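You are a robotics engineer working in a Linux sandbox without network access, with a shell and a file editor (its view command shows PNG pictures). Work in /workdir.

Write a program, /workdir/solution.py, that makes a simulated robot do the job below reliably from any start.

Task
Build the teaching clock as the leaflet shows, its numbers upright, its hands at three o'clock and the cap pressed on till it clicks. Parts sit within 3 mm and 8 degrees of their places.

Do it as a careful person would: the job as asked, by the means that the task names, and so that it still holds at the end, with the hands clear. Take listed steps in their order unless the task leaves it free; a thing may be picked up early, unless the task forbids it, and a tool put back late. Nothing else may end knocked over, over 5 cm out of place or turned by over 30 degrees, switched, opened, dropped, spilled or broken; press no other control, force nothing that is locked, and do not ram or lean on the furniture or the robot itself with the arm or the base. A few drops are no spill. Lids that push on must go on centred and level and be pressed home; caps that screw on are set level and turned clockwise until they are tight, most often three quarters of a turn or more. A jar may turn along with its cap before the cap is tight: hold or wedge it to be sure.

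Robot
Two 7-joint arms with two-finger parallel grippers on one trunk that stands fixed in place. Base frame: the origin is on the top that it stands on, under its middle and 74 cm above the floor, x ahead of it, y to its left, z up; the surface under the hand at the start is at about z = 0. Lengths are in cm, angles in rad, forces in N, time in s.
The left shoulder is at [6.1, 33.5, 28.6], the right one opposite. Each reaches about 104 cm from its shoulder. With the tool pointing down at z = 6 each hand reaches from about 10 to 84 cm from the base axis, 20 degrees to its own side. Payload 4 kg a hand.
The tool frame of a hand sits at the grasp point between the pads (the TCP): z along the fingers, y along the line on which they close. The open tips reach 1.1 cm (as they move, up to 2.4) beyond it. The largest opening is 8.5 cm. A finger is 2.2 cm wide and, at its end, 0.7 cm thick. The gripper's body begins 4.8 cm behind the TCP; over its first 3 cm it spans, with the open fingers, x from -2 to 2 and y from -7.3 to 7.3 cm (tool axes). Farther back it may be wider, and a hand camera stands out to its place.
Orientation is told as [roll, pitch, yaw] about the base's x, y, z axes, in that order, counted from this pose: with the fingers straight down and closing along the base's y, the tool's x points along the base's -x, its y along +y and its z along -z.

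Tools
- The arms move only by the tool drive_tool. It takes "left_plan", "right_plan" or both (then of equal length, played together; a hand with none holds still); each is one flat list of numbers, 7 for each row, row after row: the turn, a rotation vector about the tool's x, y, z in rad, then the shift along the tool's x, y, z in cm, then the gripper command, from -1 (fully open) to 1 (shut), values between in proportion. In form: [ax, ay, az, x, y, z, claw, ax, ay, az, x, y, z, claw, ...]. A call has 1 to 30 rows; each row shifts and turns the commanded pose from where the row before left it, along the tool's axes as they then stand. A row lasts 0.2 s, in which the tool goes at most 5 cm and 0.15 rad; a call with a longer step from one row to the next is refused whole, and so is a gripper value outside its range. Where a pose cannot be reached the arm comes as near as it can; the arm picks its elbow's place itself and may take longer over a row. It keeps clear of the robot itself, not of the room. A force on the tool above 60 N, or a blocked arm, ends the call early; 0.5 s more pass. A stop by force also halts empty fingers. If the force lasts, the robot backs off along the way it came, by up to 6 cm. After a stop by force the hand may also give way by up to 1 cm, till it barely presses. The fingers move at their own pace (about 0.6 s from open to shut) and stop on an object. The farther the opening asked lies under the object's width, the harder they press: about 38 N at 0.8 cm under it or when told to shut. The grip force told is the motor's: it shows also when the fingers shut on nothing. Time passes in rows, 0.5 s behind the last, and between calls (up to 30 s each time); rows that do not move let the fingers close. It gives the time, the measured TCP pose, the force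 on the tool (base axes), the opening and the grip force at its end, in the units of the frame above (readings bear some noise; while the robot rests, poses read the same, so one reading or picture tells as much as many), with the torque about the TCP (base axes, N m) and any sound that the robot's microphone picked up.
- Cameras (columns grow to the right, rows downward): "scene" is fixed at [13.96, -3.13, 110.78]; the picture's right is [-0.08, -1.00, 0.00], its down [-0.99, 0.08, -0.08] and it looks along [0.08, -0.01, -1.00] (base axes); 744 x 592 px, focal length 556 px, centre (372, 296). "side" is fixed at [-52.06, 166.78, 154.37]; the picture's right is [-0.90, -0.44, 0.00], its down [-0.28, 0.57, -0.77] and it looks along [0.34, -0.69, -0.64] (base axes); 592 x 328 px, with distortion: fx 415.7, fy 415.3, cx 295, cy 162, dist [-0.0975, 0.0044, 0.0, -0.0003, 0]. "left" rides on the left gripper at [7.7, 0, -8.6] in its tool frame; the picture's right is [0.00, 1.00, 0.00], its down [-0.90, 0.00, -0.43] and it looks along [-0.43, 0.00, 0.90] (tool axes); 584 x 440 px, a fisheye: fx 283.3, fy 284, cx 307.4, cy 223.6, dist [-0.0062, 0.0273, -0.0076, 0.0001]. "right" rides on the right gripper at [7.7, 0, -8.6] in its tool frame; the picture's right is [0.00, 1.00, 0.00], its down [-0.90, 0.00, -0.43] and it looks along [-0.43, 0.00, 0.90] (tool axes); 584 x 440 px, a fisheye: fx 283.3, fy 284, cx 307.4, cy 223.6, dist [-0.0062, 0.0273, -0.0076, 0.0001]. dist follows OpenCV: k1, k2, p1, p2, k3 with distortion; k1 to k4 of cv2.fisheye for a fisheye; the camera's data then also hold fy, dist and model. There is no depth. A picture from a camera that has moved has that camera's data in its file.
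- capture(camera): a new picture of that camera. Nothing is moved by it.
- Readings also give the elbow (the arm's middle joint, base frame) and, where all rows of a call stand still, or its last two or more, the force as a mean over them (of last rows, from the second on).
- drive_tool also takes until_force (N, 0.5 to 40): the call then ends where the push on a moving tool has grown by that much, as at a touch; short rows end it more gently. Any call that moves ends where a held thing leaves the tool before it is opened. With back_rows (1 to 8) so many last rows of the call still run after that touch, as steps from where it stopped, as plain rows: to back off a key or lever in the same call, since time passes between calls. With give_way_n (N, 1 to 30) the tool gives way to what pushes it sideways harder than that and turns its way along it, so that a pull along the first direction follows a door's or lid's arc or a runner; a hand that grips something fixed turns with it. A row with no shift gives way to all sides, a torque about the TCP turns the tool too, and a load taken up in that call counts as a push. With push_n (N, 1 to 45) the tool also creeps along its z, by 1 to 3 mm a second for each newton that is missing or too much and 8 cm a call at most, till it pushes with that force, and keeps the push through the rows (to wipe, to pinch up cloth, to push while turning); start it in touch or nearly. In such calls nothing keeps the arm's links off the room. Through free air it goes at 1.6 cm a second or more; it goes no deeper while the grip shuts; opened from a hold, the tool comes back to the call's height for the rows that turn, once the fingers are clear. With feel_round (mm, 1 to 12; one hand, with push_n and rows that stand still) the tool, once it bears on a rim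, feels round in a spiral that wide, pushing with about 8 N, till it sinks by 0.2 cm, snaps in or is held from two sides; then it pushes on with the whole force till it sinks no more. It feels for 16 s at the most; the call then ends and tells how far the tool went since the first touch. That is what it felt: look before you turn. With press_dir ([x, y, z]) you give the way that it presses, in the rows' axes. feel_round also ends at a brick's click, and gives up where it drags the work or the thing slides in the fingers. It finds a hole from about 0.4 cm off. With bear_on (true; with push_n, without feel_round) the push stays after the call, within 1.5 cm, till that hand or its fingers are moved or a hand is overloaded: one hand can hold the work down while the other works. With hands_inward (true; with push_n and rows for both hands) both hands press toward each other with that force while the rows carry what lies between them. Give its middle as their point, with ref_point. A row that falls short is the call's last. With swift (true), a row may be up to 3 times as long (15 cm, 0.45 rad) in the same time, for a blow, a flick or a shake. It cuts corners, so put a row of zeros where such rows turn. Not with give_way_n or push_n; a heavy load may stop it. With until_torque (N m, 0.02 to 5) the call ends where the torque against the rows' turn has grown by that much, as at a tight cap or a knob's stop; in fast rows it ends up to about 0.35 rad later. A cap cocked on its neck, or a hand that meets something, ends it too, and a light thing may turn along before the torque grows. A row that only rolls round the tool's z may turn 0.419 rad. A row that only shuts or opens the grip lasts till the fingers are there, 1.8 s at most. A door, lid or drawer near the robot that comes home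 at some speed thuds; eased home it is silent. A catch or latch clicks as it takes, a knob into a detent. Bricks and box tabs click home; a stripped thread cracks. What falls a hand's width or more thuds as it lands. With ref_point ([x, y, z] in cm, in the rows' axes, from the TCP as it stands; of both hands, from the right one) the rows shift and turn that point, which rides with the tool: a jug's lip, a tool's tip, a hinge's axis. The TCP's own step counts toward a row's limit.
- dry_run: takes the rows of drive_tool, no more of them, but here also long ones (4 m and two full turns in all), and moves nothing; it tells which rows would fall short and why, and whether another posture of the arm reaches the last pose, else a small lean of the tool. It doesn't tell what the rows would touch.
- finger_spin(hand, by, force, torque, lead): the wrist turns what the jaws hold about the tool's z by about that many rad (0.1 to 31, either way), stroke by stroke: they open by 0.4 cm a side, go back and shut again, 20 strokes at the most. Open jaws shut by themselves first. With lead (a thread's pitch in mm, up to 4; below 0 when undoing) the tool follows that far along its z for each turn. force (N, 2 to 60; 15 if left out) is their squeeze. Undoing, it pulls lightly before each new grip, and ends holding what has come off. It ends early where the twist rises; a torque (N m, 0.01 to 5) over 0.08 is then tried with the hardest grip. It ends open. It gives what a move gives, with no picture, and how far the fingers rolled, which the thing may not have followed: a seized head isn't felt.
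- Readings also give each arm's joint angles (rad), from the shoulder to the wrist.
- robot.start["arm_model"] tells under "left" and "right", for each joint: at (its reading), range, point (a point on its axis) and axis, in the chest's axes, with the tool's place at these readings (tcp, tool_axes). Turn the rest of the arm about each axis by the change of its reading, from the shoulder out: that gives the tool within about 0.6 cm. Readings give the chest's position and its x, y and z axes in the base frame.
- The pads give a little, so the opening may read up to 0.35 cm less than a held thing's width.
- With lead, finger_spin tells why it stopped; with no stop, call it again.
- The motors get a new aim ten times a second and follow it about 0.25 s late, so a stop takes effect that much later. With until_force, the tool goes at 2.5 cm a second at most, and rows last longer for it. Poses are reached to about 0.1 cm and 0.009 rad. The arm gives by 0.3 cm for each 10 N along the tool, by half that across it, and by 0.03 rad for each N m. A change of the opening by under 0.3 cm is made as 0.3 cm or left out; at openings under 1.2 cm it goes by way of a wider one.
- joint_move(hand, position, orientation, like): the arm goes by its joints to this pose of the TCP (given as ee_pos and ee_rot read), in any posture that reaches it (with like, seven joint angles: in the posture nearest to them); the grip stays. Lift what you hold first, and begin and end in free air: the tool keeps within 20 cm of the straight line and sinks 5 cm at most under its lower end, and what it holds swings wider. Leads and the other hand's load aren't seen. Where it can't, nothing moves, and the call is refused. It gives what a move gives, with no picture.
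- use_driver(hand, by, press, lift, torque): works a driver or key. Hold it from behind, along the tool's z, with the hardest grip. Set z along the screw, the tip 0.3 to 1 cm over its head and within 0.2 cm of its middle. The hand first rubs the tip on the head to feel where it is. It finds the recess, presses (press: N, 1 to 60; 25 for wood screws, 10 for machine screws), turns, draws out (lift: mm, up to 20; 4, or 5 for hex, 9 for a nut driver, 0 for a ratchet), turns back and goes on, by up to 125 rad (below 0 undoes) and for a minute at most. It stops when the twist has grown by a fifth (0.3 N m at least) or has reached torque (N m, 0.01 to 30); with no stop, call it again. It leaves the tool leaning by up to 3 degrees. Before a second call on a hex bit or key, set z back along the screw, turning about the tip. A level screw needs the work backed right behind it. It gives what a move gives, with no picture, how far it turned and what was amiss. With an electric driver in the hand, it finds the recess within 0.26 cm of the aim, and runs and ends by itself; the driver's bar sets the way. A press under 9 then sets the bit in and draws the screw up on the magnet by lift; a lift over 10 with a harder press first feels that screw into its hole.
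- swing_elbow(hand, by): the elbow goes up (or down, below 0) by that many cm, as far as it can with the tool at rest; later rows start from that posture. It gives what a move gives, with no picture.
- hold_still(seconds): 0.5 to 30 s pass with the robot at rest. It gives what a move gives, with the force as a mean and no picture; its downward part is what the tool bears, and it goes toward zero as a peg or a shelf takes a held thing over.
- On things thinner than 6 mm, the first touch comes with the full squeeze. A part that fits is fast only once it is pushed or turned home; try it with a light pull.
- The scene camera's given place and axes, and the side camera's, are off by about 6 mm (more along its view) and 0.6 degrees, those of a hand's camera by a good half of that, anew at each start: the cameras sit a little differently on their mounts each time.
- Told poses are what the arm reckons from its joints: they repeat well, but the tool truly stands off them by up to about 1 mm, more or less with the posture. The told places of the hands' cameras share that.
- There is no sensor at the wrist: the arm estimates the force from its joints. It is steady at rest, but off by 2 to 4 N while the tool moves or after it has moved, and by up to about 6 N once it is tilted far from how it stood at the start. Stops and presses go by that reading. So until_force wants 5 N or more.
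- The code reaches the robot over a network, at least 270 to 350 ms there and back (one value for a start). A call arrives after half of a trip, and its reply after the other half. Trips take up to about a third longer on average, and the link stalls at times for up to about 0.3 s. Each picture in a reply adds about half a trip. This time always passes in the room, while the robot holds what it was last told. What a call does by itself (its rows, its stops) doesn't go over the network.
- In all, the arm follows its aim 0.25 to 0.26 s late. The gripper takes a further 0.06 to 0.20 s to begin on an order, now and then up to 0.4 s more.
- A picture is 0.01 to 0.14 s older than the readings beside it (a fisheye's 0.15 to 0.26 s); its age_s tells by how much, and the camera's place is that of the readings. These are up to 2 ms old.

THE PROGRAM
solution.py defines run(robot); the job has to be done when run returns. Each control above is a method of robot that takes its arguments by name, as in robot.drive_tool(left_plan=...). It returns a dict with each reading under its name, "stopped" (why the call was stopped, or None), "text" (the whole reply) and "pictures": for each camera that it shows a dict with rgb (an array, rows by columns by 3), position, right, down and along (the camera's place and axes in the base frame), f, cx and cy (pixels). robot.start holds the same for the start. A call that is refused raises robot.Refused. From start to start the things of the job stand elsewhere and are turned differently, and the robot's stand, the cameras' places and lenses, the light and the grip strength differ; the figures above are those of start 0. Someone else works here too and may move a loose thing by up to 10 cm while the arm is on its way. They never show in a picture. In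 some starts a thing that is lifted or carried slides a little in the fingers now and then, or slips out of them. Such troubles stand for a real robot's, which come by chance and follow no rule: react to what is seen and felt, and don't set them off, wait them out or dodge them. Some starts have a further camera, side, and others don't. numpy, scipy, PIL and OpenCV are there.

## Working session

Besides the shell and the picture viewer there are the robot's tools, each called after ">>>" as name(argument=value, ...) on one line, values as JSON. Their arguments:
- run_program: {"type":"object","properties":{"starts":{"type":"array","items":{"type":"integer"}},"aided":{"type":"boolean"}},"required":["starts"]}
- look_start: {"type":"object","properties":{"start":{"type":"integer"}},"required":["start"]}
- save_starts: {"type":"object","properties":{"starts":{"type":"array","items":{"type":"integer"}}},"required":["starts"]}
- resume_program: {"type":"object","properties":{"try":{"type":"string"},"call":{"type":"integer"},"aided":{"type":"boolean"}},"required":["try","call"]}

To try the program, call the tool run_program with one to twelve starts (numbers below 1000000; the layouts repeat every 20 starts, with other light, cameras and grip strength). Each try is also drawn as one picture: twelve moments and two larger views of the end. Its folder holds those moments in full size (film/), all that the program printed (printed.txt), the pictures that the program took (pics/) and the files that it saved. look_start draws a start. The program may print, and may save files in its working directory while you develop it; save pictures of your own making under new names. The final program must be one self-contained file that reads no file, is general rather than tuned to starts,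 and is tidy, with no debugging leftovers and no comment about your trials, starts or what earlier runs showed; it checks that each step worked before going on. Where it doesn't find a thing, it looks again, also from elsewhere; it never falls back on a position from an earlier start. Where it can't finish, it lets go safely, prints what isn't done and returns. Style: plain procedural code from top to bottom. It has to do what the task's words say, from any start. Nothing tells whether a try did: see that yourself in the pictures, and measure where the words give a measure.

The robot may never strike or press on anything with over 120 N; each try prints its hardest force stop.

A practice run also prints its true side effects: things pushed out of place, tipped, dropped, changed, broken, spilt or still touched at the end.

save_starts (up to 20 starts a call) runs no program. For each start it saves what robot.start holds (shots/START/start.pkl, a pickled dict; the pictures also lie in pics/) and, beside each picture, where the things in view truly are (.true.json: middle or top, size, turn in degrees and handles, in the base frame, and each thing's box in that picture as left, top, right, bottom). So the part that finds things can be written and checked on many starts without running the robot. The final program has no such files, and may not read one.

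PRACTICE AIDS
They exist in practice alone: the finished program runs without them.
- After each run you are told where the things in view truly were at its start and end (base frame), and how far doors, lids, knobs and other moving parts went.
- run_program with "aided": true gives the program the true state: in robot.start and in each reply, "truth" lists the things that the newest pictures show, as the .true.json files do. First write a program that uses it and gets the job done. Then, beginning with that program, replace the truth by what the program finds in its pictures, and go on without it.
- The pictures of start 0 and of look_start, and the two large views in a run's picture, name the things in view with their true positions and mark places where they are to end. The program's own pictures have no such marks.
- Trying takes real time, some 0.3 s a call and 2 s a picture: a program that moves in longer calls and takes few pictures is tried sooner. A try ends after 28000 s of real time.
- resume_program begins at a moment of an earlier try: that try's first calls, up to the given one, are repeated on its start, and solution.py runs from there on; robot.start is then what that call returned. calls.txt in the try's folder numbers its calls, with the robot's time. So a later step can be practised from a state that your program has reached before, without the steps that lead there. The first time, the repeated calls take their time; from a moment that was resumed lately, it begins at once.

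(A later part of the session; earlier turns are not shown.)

```bash
cd /workdir; cat dev/s4_job.py
```

```text
# ---------------------------------------------------------------- looking around

SIDES = ((0, 0), (0, 10), (0.8, -10), (-0.8, -10))  # the hand's yaw, and how far aside the camera stands
DIAL_VIEWS = ((0, 25, 0), (-0.8, 18, 3), (0.8, 18, -3), (1.6, 20, 2), (0, 18, 0), (-0.4, 22, -2))


def scene_view(job):
    for arm in job["arms"]:
        park(job, arm)
    return make_view(job["robot"].capture(camera="scene")["pictures"]["scene"], gains=job["scene_gains"])


def look_down(job, arms, point, distance, liked_yaw, aside=0.0):
    """Brings a hand's camera over a point. Gives its view, or None if no hand gets there."""
    choices = []
    for arm in arms:
        room = surroundings(job, arm)
        for yaw in np.arange(-1.6, 1.7, 0.4):
            for pitch in (0.25, 0.45, 0.65):
                T = tool_pose(point, yaw, pitch) @ pose((0.24 * distance, aside, -0.97 * distance) - CAMERA)
                swivel, leeway = best_posture(arm, [T, raised(T, max(TRAVEL_HEIGHT - T[2, 3], 0))])
                if leeway > 0.1 and clearance(T, FULL_GAP, room) > 0:
                    cost = (pitch - leeway + 2 * abs(yaw - liked_yaw) + 0.03 * norm(point - arm["shoulder"])
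                            + 0.08 * twist(job, arm, T, swivel))
                    choices.append((cost, arm, T, swivel))
    for _, arm, T, swivel in sorted(choices, key=lambda choice: choice[0])[:4]:
        take_turn(job, arm)
        arm["gap"] = FULL_GAP
        if travel(job, arm, T, swivel):
            return look(job, arm)
    return None


def look_at(job, spot, attempt, distance):
    """Looks at a spot of the table: at first from above, and at each further attempt from another side."""
    return look_down(job, job["arms"], np.r_[spot[:2], 1.0], distance, *SIDES[attempt % len(SIDES)])


def set_face(job, face):
    job["face"] = flat(*face[:2, 3], 0, yaw_of(face))
    for part in KIT:
        if part["name"] in job["done"]:
            job["poses"][part["name"]] = job["face"] @ part["seat"]


def face_in(job, view):
    """The face's pose as this view shows it, or None if it is not about where it was."""
    face = fit_face(view, job["face"])[0]
    return fit_face(view, job["face"], play=0.5)[0] if face is None else face


def find_face(job, scene):
    """Finds the face with the scene camera, or else with a hand's camera, and looks at it closely."""
    if job["done"]:  # blocks hide the pockets that tell the hours apart
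        yaws = yaw_of(job["face"]) + np.radians(np.arange(-14, 15))
    else:
        yaws = np.radians(np.arange(360))
    face, score = search_face(scene, (35, 0), 30, yaws)
    if score < 0.6:
        face, score = search_face(scene_view(job), (35, 0), 30, yaws)
    for attempt, spot in enumerate([(20, 0), (20, 20), (20, -20)] * 2):
        if score >= 0.6:
            spot = face[:2, 3]
            job.setdefault("backdrop", face)
        view = look_at(job, spot, attempt, 26.0)
        face, score = search_face(view, spot, 20, yaws) if view else (None, 0)
        exact = fit_face(view, face, play=0.5)[0] if score >= 0.6 else None
        if exact is not None:
            job.setdefault("backdrop", exact)
            return set_face(job, exact)
    raise Trouble("the clock face was not found")


def calibrate_camera(job, arm):
    """Learns how this hand's camera sits on its mount and its colour cast, from four views of the dial."""
    views = []
    for yaw, distance, shift in DIAL_VIEWS * 3:
        before = job["face"]
        view = look_down(job, [arm], before[:3, 3] + (0, shift, FACE_TOP), distance, yaw * arm["side"])
        if view and fit_face(view, before, play=0.5)[0] is None:
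            find_face(job, scene_view(job))
            views = views if norm(job["face"][:2, 3] - before[:2, 3]) < 1 else []
        elif view:
            views = views[-3:] + [view]
        if len(views) == 4:
            mount, face, discord = calibrate(views, job["face"])
            if discord < 0.12:
                arm["mount"] = mount
                arm["gains"] = white_gains([dict(view, T=view["told"] @ mount) for view in views], face)
                return set_face(job, face)
    raise Trouble(f"the {arm['name']} hand's camera did not see the dial well enough")


def out_of_bounds(job, spot):
    """Whether a spot lies on the leaflet, which shows pictures of the parts, or at the wall."""
    x, y, _ = carry(inv(job["backdrop"]), np.r_[spot[:2], 0])
    return y > (15.5 if abs(x) < 24 else 28)


def standing_pose(job, view, part, rough, known=False):
    """The part's pose on the floor beneath it, if the view shows it upright near the rough pose.

    A known part that has not moved need only show its outline, as under glare.
    """
    T, sure, rim = measure_part(view, part, rough)
    floor = FACE_TOP if norm(T[:2, 3] - job["face"][:2, 3]) < FACE_RADIUS else TRAY_FLOOR if T[2, 3] > 0.05 else 0.0
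    ray = carry(T, np.array([0, 0, part["height"]])) - view["T"][:3, 3]
    standing = flat(*(T[:3, 3] + ray / ray[2] * (floor - T[2, 3])), yaw_of(T))
    if sure > 0.75 and abs(floor - T[2, 3]) < 0.7 and not out_of_bounds(job, T[:2, 3]):
        return standing
    off = inv(rough) @ standing
    return rough if known and rim > 0.5 and norm(off[:2, 3]) < 0.25 and abs(yaw_of(off)) < 0.06 else None


def seated_pose(job, view, part):
    """The part's pose if the view shows it in its pocket or on the pin, where a hand may point anywhere."""
    face = face_in(job, view)
    if face is None:
        return None
    above = [other for other in KIT[len(BLOCKS):] if other["name"] in job["done"] and other["seat"][2, 3] > part["seat"][2, 3]]
    view, seat = masked(view, [(other, face @ other["seat"]) for other in above]), face @ part["seat"]
    guesses = [seat, raised(seat, 0.6)] if part is CAP else [seat]
    if part["kind"] == "hand":
        turned = (seat @ flat(0, 0, 0, yaw) for yaw in np.radians(np.arange(0, 360, 3)))
        guesses.append(max(turned, key=lambda T: likeness(part, top_colours(view, part, T)).mean()))
    for guess in guesses:
        T, rim, _ = fit_part([view], part, guess, (0.5, 0.5, 0.02, 0.003, 0.003, 0.2), FACE_TOP - seat[2, 3])
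        off = inv(guess) @ T
        known = number_match(view, part, T) > 0.6 if part["ink"] else likeness(part, top_colours(view, part, T)).mean() > 0.3
        if known and rim > 0.35 and norm(off[:2, 3]) < 0.22 and abs(off[2, 3]) < 0.3:
            return job["face"] @ inv(face) @ flat(*seat[:3, 3], yaw_of(T))
    return None


def note(job, part, T, fallen=False):
    """Keeps a part's pose, or with None that it has to be looked for."""
    name = part["name"]
    job["fallen"] = job["fallen"] | {name} if fallen else job["fallen"] - {name}
    if T is None:
        job["poses"].pop(name, None)
    else:
        job["poses"][name], job["last_seen"][name] = T, T[:2, 3]


def refresh(job, view, spot, half, target):
    """Checks the places of the loose parts around a spot, and looks for those that are not there."""
    for part in KIT:
        known = job["poses"].get(part["name"])
        if part["name"] in job["done"] or known is not None and norm(known[:2, 3] - spot[:2]) > half:
            continue
        T = seated_pose(job, view, part) if part is target and part["name"] in job["carried"] else None
        if T is None and known is not None and part["name"] not in job["fallen"]:
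            T = standing_pose(job, view, part, known, True)
        if T is None and not (part is CAP and "cap" in job["carried"]):  # one view does not tell which way up it fell
            floors = [TRAY_FLOOR] + [FACE_TOP] * bool(norm(spot[:2] - job["face"][:2, 3]) < FACE_RADIUS + half)
            rough = [found for z in floors for found in search_part(view, part, spot[:2], half + 2, z, 2)]
            tries = (standing_pose(job, view, part, T) for T, _ in sorted(rough, key=lambda found: -found[1]))
            T = next((T for T in tries if T is not None), None)
        if T is not None or part is target:
            note(job, part, T)


def scene_spots(job, view, part):
    """Where the scene camera sees something like the part that is not known to be another."""
    spots = [T[:2, 3] for T, _ in search_part(view, part, (32, 5), 62, TRAY_FLOOR, 6)]
    return [spot for spot in spots if not out_of_bounds(job, spot)
            and all(norm(spot - T[:2, 3]) > 2.5 for _, T in other_parts(job, part))][:3]


def spots_to_search(job, part):
    last = job["last_seen"].get(part["name"])
    if last is not None:
        yield last
    yield from scene_spots(job, scene_view(job), part)
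    table = np.array([(x, y) for x in (14, 30, 46) for y in range(-54, 55, 18)], float)
    first = job["face"][:2, 3] if last is None else last
    yield from (spot for spot in sorted(table, key=lambda spot: norm(spot - first)) if not out_of_bounds(job, spot))


def look_closely(job, part, spot, from_above):
    """Looks at a spot from three sides for a part that may be leaning or lying there."""
    views = [from_above]
    for attempt in (1, 2, 3):
        view = look_at(job, spot, attempt, 18.0)
        if view:
            refresh(job, view, spot, 8, part)
            if part["name"] in job["poses"]:
                return
            views.append(view)
    if len(views) >= 3:
        T, sure = measure_fallen([masked(view, other_parts(job, part)) for view in views], part, spot)
        if sure > 0.55 and underside(part, T) > -0.5:
            either_way_up = part["kind"] != "block" and part is not CAP
            note(job, part, T @ pose((0, 0, part["height"]), (np.pi, 0, 0)) if either_way_up and T[2, 2] < 0 else T, True)


def locate(job, part):
    """Looks for a part where it was last seen, where the scene camera suggests, and then everywhere."""
    name, searched = part["name"], []
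    for spot in spots_to_search(job, part) if name not in job["poses"] else ():
        view = look_at(job, spot, 0, 23.0)
        if view:
            refresh(job, view, spot, 15, part)
            patches = stray_paint(masked(view, other_parts(job, part)), part, spot, 15)
            for patch in list(patches[:2]) + ([] if searched else [spot]):
                if name not in job["poses"] and not out_of_bounds(job, patch) and all(norm(patch - p) > 3 for p in searched):
                    searched.append(patch)
                    look_closely(job, part, patch, view)
        if name in job["poses"]:
            break
    if name not in job["poses"]:
        raise Trouble(f"the {name} was not found")


def survey(job, scene):
    """Finds all parts, first by a look at the spots that the scene camera suggests."""
    for part in KIT:
        for spot in scene_spots(job, scene, part) if part["name"] not in job["poses"] else ():
            view = look_at(job, spot, 0, 23.0) if part["name"] not in job["poses"] else None
            if view:
                refresh(job, view, spot, 15, part)
    for part in KIT:
        locate(job, part)


# ---------------------------------------------------------------- moving a part

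def holds(job, plan):
    return abs(reading(job, plan["arm"], "finger_gap") - plan["width"]) < 0.55


def has_clicked(job):
    return "snap" in job["sounds"] or "click" in job["sounds"]


def drawn_back(tool, by):
    """The tool's pose when it is drawn upward in the plane of its pads."""
    return pose(by * unit((0, 0, 1) - tool[:3, 1] * tool[2, 1])) @ tool


def pick(job, part, plan):
    """Takes a last look from just above the part and grips it. Gives its pose in the tool's frame, or None."""
    arm, name, planned = plan["arm"], part["name"], plan["start"]
    lift = 4.3 - part["grip_height"]
    take_turn(job, arm)
    arm["gap"] = plan["opening"]
    if not travel(job, arm, drawn_back(planned @ plan["grip"], lift), plan["swivel"]):
        job["failures"][plan["way"]] += 1
        return None
    if name not in job["fallen"]:
        refresh(job, look(job, arm), planned[:2, 3], 9, part)
    start = job["poses"].get(name)
    job["failures"][plan["side"]] += 0.3
    if start is None or norm(start[:3, 3] - planned[:3, 3]) > 1 or norm(turn_of(inv(planned) @ start)) > 0.15:
        return None
    tool = start @ plan["grip"]
    if clearance(tool, plan["opening"], things_around(job, part)) <= 0:
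        return None
    whole_way = [start, *route(job, part, start, plan["goal"]), plan["goal"]]
    if not in_reach(job, arm, [T @ plan["grip"] for T in whole_way]):
        job["failures"][plan["way"]] += 1
        return None
    if not drive(job, arm, [drawn_back(tool, lift - 0.5), tool], step=0.4, until_force=10):
        drive(job, arm, [drawn_back(tcp(job, arm), 0.1)])
    if norm(tcp(job, arm)[:3, 3] - tool[:3, 3]) > plan["spare"]:
        half, tip = plan["opening"] / 2 + 0.4, tip_reach(plan["opening"])
        job["bumps"] += list(carry(tcp(job, arm), np.array([(0, -half, tip), (0, half, tip)])))
    else:
        set_gap(job, arm, 0)
        if holds(job, plan):
            job["carried"].add(name)
            return inv(tcp(job, arm)) @ start
        set_gap(job, arm, plan["opening"])
    drive(job, arm, [drawn_back(tool, lift)], step=1.0)
    job["failures"][plan["side"]] += 0.7
    note(job, part, None)
    return None


def transport(job, part, plan, hold, goal):
    """Carries the held part to above goal. Tells whether it is still in the fingers."""
    path = route(job, part, tcp(job, plan["arm"]) @ hold, goal)
    drive(job, plan["arm"], [T @ inv(hold) for T in path], step=0.6 if on_pin(job, part, path[2]) else 3.0)
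    return holds(job, plan)


def let_go(job, part, plan, hold):
    """Opens the fingers and lifts them clear; the part then has to be looked at again."""
    arm = plan["arm"]
    note(job, part, tcp(job, arm) @ hold)
    note(job, part, None)
    set_gap(job, arm, min(plan["opening"], plan["width"] + 0.8))
    drive(job, arm, [drawn_back(tcp(job, arm), 3.0)], step=1.0)


def set_down(job, part, plan, hold, goal):
    """Carries the held part to goal and lowers it till it touches."""
    if transport(job, part, plan, hold, goal) and not on_pin(job, part, goal):
        drive(job, plan["arm"], [raised(goal, -0.5) @ inv(hold)], step=0.2, until_force=6)


def sight_hold(view, part, tool, hold):
    """The part's pose in the tool's frame as the view shows it, for it may have slid in the fingers."""
    T, rim, marks = fit_part([view], part, tool @ hold, (0.5, 0.5, 0.05, 0.01, 0.01, 0.2))
    if rim < 0.65 or marks < 0.4:
        slides = [pose((x, 0, z)) for x in (-0.5, 0, 0.5) for z in (-0.5, 0, 0.5)]
        fits = [fit_part([view], part, tool @ slide @ hold, (0.5, 0.5, 0.2, 0.01, 0.01, 0.2)) for slide in slides]
        best = max(fits, key=lambda fit: fit[1] + fit[2])
        if best[1] > max(rim + 0.2, 0.6):
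            T, rim, marks = best
    return inv(tool) @ T if rim > 0.35 and marks > 0.4 else hold


def lower_in(job, part, plan, tool, home):
    """Lowers the held part into its seat, feeling for it if it catches. Tells whether the tool got down to home."""
    arm = plan["arm"]
    for _ in range(2):
        if holds(job, plan) and tcp(job, arm)[2, 3] > home + 0.4:
            drive(job, arm, [raised(tool, 0.1)], step=0.12, until_force=7)
    if holds(job, plan) and (tcp(job, arm)[2, 3] > home + 0.4 or part is CAP and not has_clicked(job)):
        feel_in(job, arm, 25 if part is CAP else 10)
    return holds(job, plan) and tcp(job, arm)[2, 3] < home + (0.8 if part is CAP else 0.45)


def insert(job, part, plan, hold):
    """Lines the held part up with its seat by sight and lowers it in. Gives whether it went in, and the hold."""
    arm, depth, as_gripped, tries = plan["arm"], part["mouth"] - part["seat"][2, 3], hold, 0
    for _ in range(5):
        view = look(job, arm)
        hold, face = sight_hold(view, part, tcp(job, arm), hold), face_in(job, view)
        if face is None or tries == 2:
            break
        set_face(job, face)
        held = tcp(job, arm) @ hold
        goal = face @ inv(job["face"]) @ seat_for(job, part, held)
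        tool, off = goal @ inv(hold), inv(goal) @ held
        if norm(off[:2, 3]) > 0.4 or norm(turn_of(off)) > 0.06:
            drive(job, arm, [raised(tool, max(off[2, 3], depth + 0.6))], step=1.0)
        else:
            tries += 1
            drive(job, arm, [raised(tool, depth + 0.35)], step=1.0)
            if lower_in(job, part, plan, tool, max(tool[2, 3], (goal @ inv(as_gripped))[2, 3])):
                return True, hold
            if holds(job, plan):
                drive(job, arm, [raised(tcp(job, arm), tool[2, 3] + depth + 0.8 - tcp(job, arm)[2, 3])], step=0.5)
        if not holds(job, plan):
            break
    return False, hold


def put_in(job, part, plan):
    """Takes a part to its seat; if it does not go in, puts it back."""
    hold = pick(job, part, plan)
    if hold is None:
        return
    start, went_in, job["sounds"] = job["poses"][part["name"]], False, ""
    if transport(job, part, plan, hold, plan["goal"]):
        went_in, hold = insert(job, part, plan, hold)
    stuck = not went_in and holds(job, plan)
    if stuck:
        job["failures"][plan["side"]] += 0.5
        set_down(job, part, plan, hold, start)
    let_go(job, part, plan, hold)
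    if went_in and part is CAP and has_clicked(job):
        note(job, part, job["face"] @ part["seat"])
    elif went_in:
        note(job, part, seated_pose(job, look(job, plan["arm"]), part))
    if stuck:
        find_face(job, scene_view(job))


def shift(job, part, plan):
    """Stands a part somewhere else, or turns a hand on the pin."""
    hold = pick(job, part, plan)
    if hold is not None:
        set_down(job, part, plan, hold, plan["goal"])
        let_go(job, part, plan, hold)
        job["failures"].clear()
        job["bumps"].clear()


def press_cap(job):
    """Presses on the cap with the tips of the shut fingers, harder each time, till it clicks."""
    top = job["face"][:3, 3] + (0, 0, CAP["seat"][2, 3] + CAP["height"] + tip_reach(0))
    choices = [(arm, tool_pose(top, yaw, 0)) for arm in job["arms"] for yaw in np.arange(-1.5, 1.6, 0.5)]
    for arm, tool in sorted(choices, key=lambda choice: -best_posture(choice[0], [choice[1], raised(choice[1], 5)])[1]):
        swivel, leeway = best_posture(arm, [tool, raised(tool, 5)])
        if leeway > 0.08 and clearance(tool, FULL_GAP, surroundings(job, arm)) > 0:
            take_turn(job, arm)
            arm["gap"] = 0
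            if travel(job, arm, raised(tool, 2.0), swivel):
                drive(job, arm, [tool], step=0.15, until_force=7)
                touch = tcp(job, arm)
                for depth in np.arange(1.0, 3.3, 0.2):
                    drive(job, arm, [raised(touch, -depth)], step=0.1)
                    if has_clicked(job) or job["reply"]["stopped"] or reading(job, arm, "wrist_force")[2] > 50:
                        break
                drive(job, arm, [raised(touch, 2.0)], step=0.5)
                break
    if not has_clicked(job):
        note(job, CAP, None)


# ---------------------------------------------------------------- the job

def make_room(job, part):
    """Moves a loose part that is in the fingers' way onto the dial. Tells whether there was one."""
    start, neighbours = job["poses"][part["name"]], []
    goal = seat_for(job, part, start)
    for other, T in other_parts(job, part):
        distance = min(norm(T[:2, 3] - end[:2, 3]) for end in (start, goal))
        if other["name"] not in job["done"] and distance < 9 and other["name"] not in job["set_aside"]:
            without = dict(job, poses={name: T for name, T in job["poses"].items() if name != other["name"]})
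            neighbours.append((not plan_moves(without, part, start, goal, grips_on(job, part)), distance, other))
    for _, _, other in sorted(neighbours, key=lambda neighbour: neighbour[:2]):
        plan = plan_rest(job, other)
        if plan:
            job["set_aside"].add(other["name"])
            shift(job, other, plan)
            locate(job, other)
            return True
    return False


def install(job, part):
    """Brings a part to its seat, from wherever and however it lies, and sees that it sits there."""
    name = part["name"]
    job["bumps"], job["set_aside"] = [], set()
    for _ in range(24):
        locate(job, part)
        start = job["poses"][name]
        goal = seat_for(job, part, start)
        off = inv(goal) @ start
        if norm(off[:3, 3]) < 0.3 and norm(turn_of(off)) < 0.07:
            if part is not CAP or has_clicked(job):
                job["done"].add(name)
                return set_face(job, job["face"])
            press_cap(job)
            continue
        turning = part["kind"] == "hand" and norm(off[:3, 3]) < 0.5 and on_pin(job, part, start)
        grips = [grip for grip in grips_on(job, part) if not turning or grip["width"] < 2]
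        direct = name not in job["fallen"] or part["kind"] != "block" and tilt_of(start) < 0.6
        plans = plan_moves(job, part, start, goal, grips) if direct else []
        if plans:
            (shift if turning else put_in)(job, part, plans[0])
            continue
        plan = None if turning else plan_rest(job, part)
        if plan:
            shift(job, part, plan)
        elif job["bumps"]:
            del job["bumps"][:2]
        elif not make_room(job, part):
            raise Trouble(f"the {name} cannot be gripped where it lies")
    raise Trouble(f"the {name} did not go into its place")


def inspect(job):
    """Looks the clock over. A part that no view shows in its place no longer counts as done."""
    unsure = [part for part in KIT if part["name"] in job["done"] and part["kind"] != "round"]
    for attempt in range(len(SIDES)):
        view = look_at(job, job["face"][:2, 3], attempt, 23.0) if unsure else None
        for part in list(unsure) if view else ():
            T = seated_pose(job, view, part)
            if T is not None and abs(yaw_of(inv(seat_for(job, part, T)) @ T)) < 0.08:
                unsure = [other for other in unsure if other is not part]
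    for part in unsure:
        job["done"].remove(part["name"])
        note(job, part, None)
    return not unsure


def build(job, parts):
    for _ in range(3):
        for part in parts:
            if part["name"] not in job["done"]:
                install(job, part)
        if inspect(job):
            return
    raise Trouble("not every part could be seen in its place")


def run(robot):
    job = dict(robot=robot, reply=robot.start, arms=[make_arm(robot.start, name) for name in ("left", "right")],
               face=None, scene_gains=1.0, poses={}, last_seen={}, fallen=set(), carried=set(), done=set(),
               failures=defaultdict(float), bumps=[], set_aside=set(), sounds="")
    try:
        for arm in job["arms"]:
            draw_in(job, arm)
        picture = robot.start["pictures"]["scene"]
        find_face(job, make_view(picture))
        for arm in job["arms"]:
            calibrate_camera(job, arm)
        job["scene_gains"] = white_gains([make_view(picture)], job["backdrop"])
        survey(job, make_view(picture, gains=job["scene_gains"]))
        build(job, KIT[:-1])
        build(job, KIT)
    except Trouble as trouble:
        print(f"Stopped: {trouble}. Not done:", ", ".join(part["name"] for part in KIT if part["name"] not in job["done"]))
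    for arm in job["arms"]:
        park(job, arm)
```

```bash
cd /workdir; cat dev/hooks.py dev/drop.py dev/rp.py dev/ed.py dev/ev.sh dev/lg.sh; ls runs
```

```text
# ================================================================ dev hooks
import pickle, time, sys, traceback
np.set_printoptions(precision=2, suppress=True, linewidth=200)
LOG = []
DEV = dict(n=0, truth={}, job=None)
NAMES = ['square','oval','triangle','diamond','pentagon','trapezium','oblong','octagon','half-round','slanted','hexagon','round','hour','spacer','minute','cap']
def _p6(T): return None if T is None else np.r_[T[:3,3], np.degrees(turn_of(T))]
class _Robot:
    def __init__(s, r): s.r = r; s.start = r.start; s.Refused = r.Refused
    def __getattr__(s, k):
        f = getattr(s.r, k)
        def g(**kw):
            DEV['n'] += 1
            who = '<'.join(fr.name for fr in traceback.extract_stack()[-2:-8:-1] if fr.name not in ('drive','w','_run','run','<module>'))
            try: r = f(**kw)
            except s.r.Refused as e:
                DEV['n'] -= 1; print('   REFUSED', k, who, e); raise
            if k == 'capture':
                job = DEV['job']; c = kw['camera']; arm = [a for a in job['arms'] if a['name'] == c] if job else []
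                LOG.append(dict(n=DEV['n'], camera=c, who=who, truth=r.get('truth'), reply={a: b for a, b in job['reply'].items() if a not in ('pictures','truth','arm_model')} if job else None,
                    pic={a: b for a, b in r['pictures'][c].items() if a != 'rgb'}, mount=arm[0]['mount'] if arm else np.eye(4), gains=arm[0]['gains'] if arm else 1.0,
                    face=job and job['face'], poses=job and dict(job['poses']), part=DEV.get('part')))
                print(f"  #{DEV['n']} PIC{len(LOG)} {c} {who}")
            elif k == 'dry_run':
                if 'short' in r['text']: print(f"  #{DEV['n']} dry", r['text'][:300])
            else:
                h = kw.get('hand') or ('left' if 'left_plan' in kw else 'right')
                extra = {a: b for a, b in r.items() if not a.startswith(('left','right','chest','truth','pictures','text','time','stopped'))}
                print(f"  #{DEV['n']} t{r['time_s']:.0f} {k[:5]} {h[0]} {who[:34]}", np.array(r[h+'_ee_pos']), 'F', np.array(r[h+'_wrist_force']), 'gap', r[h+'_finger_gap'], r[h+'_gripper_force'], *([np.array(r[h+'_joint angles'])] if k == 'joint_move' else []), r['stopped'] or '', extra or '')
                if DEV.get('text') or 'click' in r['text'] or 'thud' in r['text']: print('     TEXT', r['text'][:260].replace('\n', ' | '), '...', r['text'][-200:].replace('\n', ' | '))
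            return r
        return g
def _wrap(name, show):
    f = globals().get(name)
    if f is None: return
    def w(*a, **k):
        if a and isinstance(a[0], dict) and 'robot' in a[0]: DEV['job'] = a[0]
        if name == 'install': DEV['part'] = a[1]['name']; print('=====', a[1]['name'])
        r = f(*a, **k); show(r, *a, **k); return r
    globals()[name] = w
_wrap('install', lambda *a: 0)
_wrap('look', lambda *a: 0)
_wrap('find_face', lambda r, job, *a: print('FACE', _p6(job['face'])))
_wrap('scene_view', lambda *a: 0)
_wrap('calibrate_camera', lambda r, job, arm: print('CAL', arm['name'], _p6(arm['mount']), arm['gains'], _p6(job['face'])))
def _pl(p): return p and (p['side'][1][0], p['side'][2], float(p['way'][3]), int(p['swivel']), round(float(p['cost']), 2), round(float(p['opening'] - p['width']), 2))
def _pm(r, job, part, s, g, grips):
    if traceback.extract_stack()[-3].name == 'install': print('  plan', part['name'], _p6(s), len(r), [_pl(p) for p in r[:2]])
_wrap('plan_moves', _pm)
_wrap('plan_rest', lambda r, job, part: print('  REST', part['name'], _p6(job['poses'][part['name']]), _pl(r), r and (r['way'][4:], _p6(r['goal'])[:3], round(np.degrees(tilt_of(r['goal']))))))
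_wrap('pick', lambda r, *a: print('  pick', 'ok' if r is not None else 'FAILED'))
_wrap('sight_hold', lambda r, view, part, tool, hold: print('  held', _p6(inv(hold) @ r)))
_wrap('seated_pose', lambda r, job, view, part: print('  seated', part['name'], r is not None and _p6(inv(job['face'] @ part['seat']) @ r)[5].round(1)))
_wrap('insert', lambda r, *a: print('  insert', r[0]))
_wrap('calibrate', lambda r, *a: print('  discord', round(r[2], 3)))
_wrap('inspect', lambda r, *a: print('  inspect', r))
_wrap('stray_paint', lambda r, view, part, *a: print('    paint', part['name'], r[:3].round(1).tolist()))
def _mf(r, views, part, spot):
    print('  FALLEN', part['name'], _p6(r[0]), 'tilt', np.degrees(tilt_of(r[0])).round(), round(r[1], 2)); LOG[-1].setdefault('fallen', []).append((part['name'], spot, len(views), r))
_wrap('measure_fallen', _mf)
def _fp(r, view, part, start, doubt, sunk=0.0, **k):
    who = traceback.extract_stack()[-3].name
    if who in ('sight_hold', 'seated_pose'):
        if who == 'seated_pose' or doubt[2] < .1: print('    fit', who, _p6(inv(start) @ r[0]), np.round(r[1:], 2)); LOG[-1].setdefault('fits', []).append((who, part['name'], start, r))
_wrap('fit_part', _fp)
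def _ff(r, view, face, **k):
    if r[0] is None or 'insert' in [f.name for f in traceback.extract_stack()]: print('    face', None if r[0] is None else _p6(inv(face) @ r[0]), len(r[1]['points']))
_wrap('fit_face', _ff)
def _rf(r, job, view, spot, half, target):
    old = LOG[-1]['poses']
    print('    saw', target['name'], _p6(job['poses'].get(target['name'])), {k: str(_p6(v)[[0,1,2,5]]) for k, v in job['poses'].items() if k not in old or norm(old[k][:3,3]-v[:3,3]) > .35})
_wrap('refresh', _rf)
_run = run
def run(robot):
    try: _run(_Robot(robot))
    finally:
        pickle.dump(LOG, open('log.pk', 'wb')); print('cpu', time.process_time()); print(' ' * 1500)
# dev only: opens the fingers once on each part's way, to exercise the recovery code
_rng = np.random.default_rng(int(time.time()) % 1000 + __import__('os').getpid())
_dropped = set()
_transport, _install, _look = transport, install, look
def transport(job, part, plan, hold, goal):
    if part['name'] in _dropped or traceback.extract_stack()[-2].name != 'put_in': return _transport(job, part, plan, hold, goal)
    _dropped.add(part['name']); arm = plan['arm']
    path = [T @ inv(hold) for T in route(job, part, tcp(job, arm) @ hold, goal)]
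    rows = rows_along(aim_of(job, arm), path, arm['gap'], 3.0)[:27]
    k = int(_rng.integers(0, len(rows)))
    rows[k:, 6] = 1 - 2 * min(plan['width'] + 1.2, 8.5) / FULL_GAP
    rows = np.vstack([rows, np.tile(np.r_[np.zeros(6), rows[-1, 6]], (3, 1))])[:k + 4]
    job['reply'] = job['robot'].drive_tool(**{arm['name'] + '_plan': rows.ravel().tolist()}); arm['aim'] = None
    print('  DROP', part['name'], k, len(rows), _p6(tcp(job, arm) @ hold)); DEV['fresh'] = True
    return False
_holds = holds
def holds(job, plan): return _holds(job, plan) and not DEV.get('fresh')
def look(job, arm):
    v = _look(job, arm); DEV['fresh'] = False
    if DEV.get('part') in _dropped:
        n = NAMES[[p['name'] for p in KIT].index(DEV['part'])]
        t = [(t['centre'], t['yaw'], t['tilt'], t['foot_top_z']) for t in LOG[-1]['truth'] or [] if t['name'].startswith(n)]
        if t and t != DEV.get('lastt'): print('  TRUTH', DEV['part'], t[0]); DEV['lastt'] = t
    return v
def install(job, part):
    try: _install(job, part)
    except Trouble as e: print('  GIVEUP', e); job['done'].add(part['name'])
def inspect(job): return True
exec(open('/workdir/dev/tv.py').read()); exec(open('/workdir/dev/s3_arm.py').read()); exec(open('/workdir/dev/s4_job.py').read())
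import os
PART={p['name']:p for p in KIT}
def p6(T): return None if T is None else np.r_[T[:3,3],np.degrees(turn_of(T))]
class Fake:
    def __init__(s,pic,c): s.d={'pictures':{c:pic}}
    def capture(s,camera): return s.d
def getlog(run):
    d=glob.glob('/workdir/runs/%s'%run+('' if 'start' in run else '*'))[0]; L=pickle.load(open(d+'/log.pk','rb'))
    F=sorted((f for f in glob.glob(d+'/pics/*.png') if not os.path.basename(f).startswith('000_')),key=lambda f:int(os.path.basename(f).split('_')[0]))
    assert len(F)==len(L),(len(F),len(L))
    for k,(e,f) in enumerate(zip(L,F)): e['file']=f; e['k']=k+1; e['run']=os.path.basename(d)
    return L
def getview(e):
    pic=dict(e['pic'],rgb=cv2.imread(e['file'])[...,::-1])
    if e['camera']=='scene': return make_view(pic)
    return look(dict(robot=Fake(pic,e['camera']),reply=e['reply']),dict(name=e['camera'],mount=e['mount'],gains=e['gains']))
def show(v,pts=(),mask=True,label=''):
    im=(v['image'].clip(0,1)*255).astype(np.uint8).copy()
    if mask:
        c,_=cv2.findContours((v['free']>.5).astype(np.uint8),cv2.RETR_LIST,cv2.CHAIN_APPROX_NONE); cv2.drawContours(im,c,-1,(255,0,255),1)
    for p in pts: cv2.circle(im,(int(round(p[0])),int(round(p[1]))),1,(0,255,255),-1)
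    cv2.putText(im,label,(4,16),0,.5,(255,255,255),1)
    return im

def sub(p,pairs):
    p='/workdir/dev/'+p; s=open(p).read()
    for a,b in pairs:
        assert a in s,a
        s=s.replace(a,b)
    open(p,'w').write(s)
def cut(p,a,b,new):
    p='/workdir/dev/'+p; s=open(p).read(); i=s.index(a); j=s.index(b,i) if b else len(s); open(p,'w').write(s[:i]+new+s[j:])
#!/bin/sh
# ev.sh RUN : notable events only
for d in /workdir/runs/$1*; do echo "## $(basename $d)"; grep -E "^=====|stopped|FAILED|FALLEN|REST|FACE|face None|REFUSED|heard|insert False|seated .* False|inspect False|Stopped|Traceback|leant|short" $d/printed.txt | awk '/^=====/{h=$0;next}{if(h){print h;h=""};print}' | sed 's/; the commanded pose.*tool got//; s/; the commanded pose is now the measured one//; s/<install//; s/<put_in//; s/stopped in row [0-9]* ([a-z]* hand)://; s/the force on the tool changed by as much as was asked/FORCE/; s/it sank and bears again, or is held from two sides/SANK/; s/the [a-z]* tool went since the first touch/went/; s/  */ /g' | cut -c1-${2:-150}; done
#!/bin/sh
# lg.sh RUN 'part regex' [lines] [skip]
sed -n "/===== $2\$/,\$p" /workdir/runs/$1/printed.txt | grep -v "travel<\|^    face\|    fit \|  paint \|seated .* False" | sed 's/; the commanded pose.*tool got//; s/; the commanded pose is now the measured one//; s/<install//g; s/look<look/look/; s/the force on the tool changed by as much as was asked/FORCE/; s/stopped in row [0-9]* ([a-z]* hand)://; s/ t[0-9]* drive//; s/{.*}//; s/  */ /g' | cut -c1-150 | tail -n +${4:-1} | head -${3:-30}
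002_start5
003_start5
004_start5
005_start16
005_start17
006_start16
007_start16
008_start0
008_start15
008_start4
008_start9
009_start1
009_start10
009_start11
009_start12
009_start13
009_start14
009_start17
009_start2
009_start3
009_start6
009_start7
009_start8
010_start13
011_start10
011_start11
011_start13
011_start14
011_start3
011_start8
012_start1
012_start11
012_start15
012_start18
012_start4
012_start6
013_start15
013_start19
013_start3
013_start4
013_start7
013_start9
```

```bash
cd /workdir; sed -n '/===== spacer ring$/,/===== minute/p' runs/013_start4/printed.txt | grep -v "travel<" | cut -c1-190 | head -60
```

```text
===== spacer ring
  plan spacer ring [30.71 34.03  0.4   0.    0.    0.  ] 167 [('l', 18, 0.15, 0, -1.64, 1.4), ('l', 16, 0.15, 0, -1.62, 1.4)]
  #1046 PIC177 left look<look<pick<put_in
    saw spacer ring [30.61 33.99  0.4   0.    0.   -0.  ] {}
  #1048 t2405 drive l pick<put_in<install [30.86 34.16  3.15] F [-1.7  0.7  1.8] gap 4.45 0.0  
  #1049 t2407 drive l set_gap<pick<put_in<install [30.86 34.19  3.14] F [-2.2 -1.  -0.2] gap 3.11 24.0  
  pick ok
  #1050 t2410 drive l transport<put_in<install<install<b [23.22 14.94  9.43] F [-0.7  0.7  1.3] gap 4.45 0.0  
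  DROP spacer ring 6 10 [22.98 14.75  6.69  0.2  -0.04  0.1 ]
  #1051 t2411 drive l set_gap<let_go<put_in<install [23.19 14.97  9.38] F [ 0.5  0.9 -0.4] gap 4.03 0.1  
  #1052 t2412 drive l let_go<put_in<install<install [23.15 14.95 12.37] F [-2.4  0.4 -0.8] gap 4.03 0.0  
  #1056 PIC178 left look<look<look_down<look_at<locate
  TRUTH spacer ring ([26.6, 24.1, 3.2], -90.0, 36, [1.7, 4.7])
    fit seated_pose [-0.14 -0.02  0.   -0.   -0.01 -0.  ] [0.36 0.49]
  seated spacer ring False
    saw spacer ring None {}
    paint spacer ring [[35.0, 21.0], [17.5, 17.5], [33.0, 1.2]]
  #1059 PIC179 left look<look<look_down<look_at<look_closely
    fit seated_pose [ 0.  0. -0.  0. -0. -0.] [0. 0.]
  seated spacer ring False
    saw spacer ring [26.36 23.77  2.    0.    0.   -0.  ] {'spacer ring': '[26.36 23.77  2.   -0.  ]'}
  plan spacer ring [26.36 23.77  2.    0.    0.   -0.  ] 37 [('l', 2, 0.15, 0, -0.77, 0.65), ('l', 4, 0.15, 0, -0.49, 0.5)]
  #1063 PIC180 left look<look<pick<put_in
    fit seated_pose [ 0. -0.  0. -0. -0. -0.] [0. 0.]
  seated spacer ring False
    saw spacer ring [26.63 23.84  2.    0.    0.   -0.  ] {}
  #1065 t2437 drive l pick<put_in<install [26.7  23.57  4.68] F [-1.9 -0.5  1.7] gap 3.84 0.1  
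  #1066 t2438 drive l set_gap<pick<put_in<install [26.69 23.58  4.69] F [-2.1 -0.2  1.9] gap 3.16 25.1  
  pick ok
  #1067 t2441 drive l transport<transport<put_in<install [21.9  11.84  9.26] F [-3.2  0.1 -0.6] gap 3.16 24.6  
  #1068 PIC181 left look<look<insert<put_in
  TRUTH spacer ring ([21.7, 12.3, 7.8], -90.0, 36, [6.3, 9.3])
    fit sight_hold [ 0.02 -0.04 -0.   -0.03  0.   -0.  ] [0.3  0.54]
  held [ 0. -0.  0. -0.  0. -0.]
    face [ 0.04  0.05 -0.03  0.09  0.02 -0.01] 321
  #1069 t2443 drive l insert<put_in<install [21.91 11.73  8.86] F [-1.6  0.8  0.3] gap 3.16 25.5  
  #1070 t2447 drive l lower_in<insert<put_in<install [21.89 11.77  7.26] F [-1.1 -0.3  0.8] gap 1.57 25.0 stopped in row 15 (left hand): the held thing left the tool; the commanded pose is n
  insert False
  #1071 t2449 drive l set_gap<let_go<put_in<install [21.89 11.77  7.25] F [-1.9 -0.2  0.1] gap 3.84 0.1  
  #1072 t2450 drive l let_go<put_in<install<install [21.92 11.76 10.3 ] F [-1.8 -0.6 -2.3] gap 3.84 0.1  
  #1076 PIC182 left look<look<look_down<look_at<locate
  TRUTH spacer ring ([22.1, 12.4, 4.5], -74.0, 90, [2.4, 6.7])
    fit seated_pose [ 0.  -0.1  0.  -0.  -0.   0. ] [0.48 0.43]
  seated spacer ring False
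    saw spacer ring None {}
    paint spacer ring [[36.8, 12.8], [19.1, -3.0], [34.6, 4.3]]
  #1079 PIC183 left look<look<look_down<look_at<look_closely
    fit seated_pose [-0.05  0.16 -0.   -0.   -0.    0.  ] [0.85 0.5 ]
  seated spacer ring 0.0
    saw spacer ring [ 21.86  12.     3.    -0.47  -0.01 -89.89] {'spacer ring': '[ 21.86  12.     3.   -89.89]'}
===== minute hand
```

```bash
cd /workdir; sed -n '/===== spacer ring$/,/===== minute/p' runs/012_start6/printed.txt | grep -v "travel<" | cut -c1-190 | head -40; cat dev/tv.py; cat /tmp/t13.py
```

```text
===== spacer ring
  plan spacer ring [39.43 29.35  0.4   0.    0.   -0.  ] 267 [('l', 5, 0.15, 0, -1.57, 1.4), ('l', 3, 0.15, 0, -1.56, 1.4)]
  #1070 PIC176 left look<look<pick<put_in
    saw spacer ring [39.43 29.3   0.4   0.    0.   -0.  ] {}
  #1072 t2183 drive l pick<put_in<install [39.39 29.49  3.1 ] F [ 2.7 -1.7  1.4] gap 4.48 0.0  
  #1073 t2185 drive l set_gap<pick<put_in<install [39.37 29.52  3.1 ] F [ 2.8 -1.4  0.8] gap 3.07 37.3  
  pick ok
  #1074 t2189 drive l transport<put_in<install<install<b [31.76  7.11  9.34] F [ 1.4 -0.8 -0.3] gap 4.48 0.0  
  DROP spacer ring 10 14 [31.81  6.9   6.64  0.12  0.14 -0.01]
  #1075 t2190 drive l set_gap<let_go<put_in<install [31.76  7.11  9.34] F [ 1.4 -0.8 -0.3] gap 4.08 0.2  
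  #1076 t2192 drive l let_go<put_in<install<install [31.76  7.06 12.46] F [ 1.7 -1.   0.3] gap 4.08 0.0  
  #1080 PIC177 left look<look<look_down<look_at<locate
  TRUTH spacer ring ([32.5, 8.0, 4.5], -65.0, 64, [2.4, 6.6])
    fit seated_pose [-0.01 -0.08  0.   -0.   -0.    0.  ] [0.4  0.24]
  seated spacer ring 0.0
    saw spacer ring [ 31.74   6.82   3.     0.    -0.02 -89.27] {'spacer ring': '[ 31.74   6.82   3.   -89.27]'}
    paint spacer ring [[46.8, 8.9], [33.1, 21.9], [27.3, 21.4]]
===== minute hand
import sys,pickle,time,json,glob; sys.path.insert(0,'/workdir/dev')
exec(open('/workdir/dev/s1_kit.py').read()); exec(open('/workdir/dev/s2_vision.py').read())
from mont import mont,load
np.set_printoptions(precision=3,suppress=True,linewidth=170)
NAMES=['square','oval','triangle','diamond','pentagon','trapezium','oblong','octagon','half-round','slanted','hexagon','round','hour','spacer','minute','cap']
def truepose(t):
    n=t['name'].split()[0]
    if n=='teaching': return flat(*t['centre'][:2],0,np.radians(t['yaw']))
    p=KIT[NAMES.index(n)]; o=p['outline']; yaw=np.radians(t['yaw']+(90 if n in('hour','minute') else 0))
    return flat(*t['centre'][:2],t['foot_top_z'][0],yaw)@flat(*(-(o.max(0)+o.min(0))/2),0)
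def truths(L): return {t['name'].split()[0]:truepose(t) for t in L if t['name'].split()[0] in NAMES+['teaching']}
def diff(A,B): D=inv(A)@B; return np.r_[B[:3,3]-A[:3,3],np.degrees(turn_of(D))]
def draw(view,part,T,half=60,s=3,sunk=0):
    e=part_edges(view,part,T,.1,sunk); u=project(view,carry(T,np.array([0,0,part['height']/2])))
    M=np.array([[-s,0,half*s+s*u[0]],[0,-s,half*s+s*u[1]]])
    im=cv2.warpAffine((view['image'].clip(0,1)*255).astype(np.uint8),M,(2*half*s,2*half*s),flags=cv2.INTER_CUBIC)
    err=edge_errors(view,e,T)
    for p,w,r in zip(project(view,carry(T,e['points']))@M[:,:2].T+M[:,2],e['weights'],err): cv2.circle(im,(int(round(p[0])),int(round(p[1]))),1,(0,255,255) if w>.2 and abs(r)<w else (255,0,255),-1)
    return im
exec(open('/workdir/dev/rp.py').read())
import re
ims=[]
for s in (1,11,15,18):
    L=getlog(f'012_start{s}'); txt=open(f'/workdir/runs/012_start{s}/printed.txt').read().split('===== cap')[1]
    txt=txt[max(txt.find('DROP cap'),0):]
    seen=re.findall(r'PIC(\d+) \w+ (\S+)\n(?:    (?:fit|face).*\n|  seated.*\n)*    saw cap \[ *(\S+) +(\S+) +(\S+)',txt)
    print(s,[(a,c,d,e) for a,b,c,d,e in seen[:4]],len(seen))
    for k,_,x,y,z in seen[:3]+seen[-2:]:
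        v=getview(L[int(k)-1]); g,c,f=plan_view(v,flat(float(x),float(y),float(z)+1,-np.pi/2),4.4,25)
        im=np.ascontiguousarray((c[::-1].clip(0,1)*255).astype(np.uint8)); cv2.putText(im,f"{s} {k}",(3,14),0,.45,(0,0,0),1); ims.append(im)
while len(ims)%5: ims.append(ims[0]*0)
cv2.imwrite('/tmp/a.png',np.vstack([np.hstack(ims[i:i+5]) for i in range(0,len(ims),5)])[...,::-1])
```

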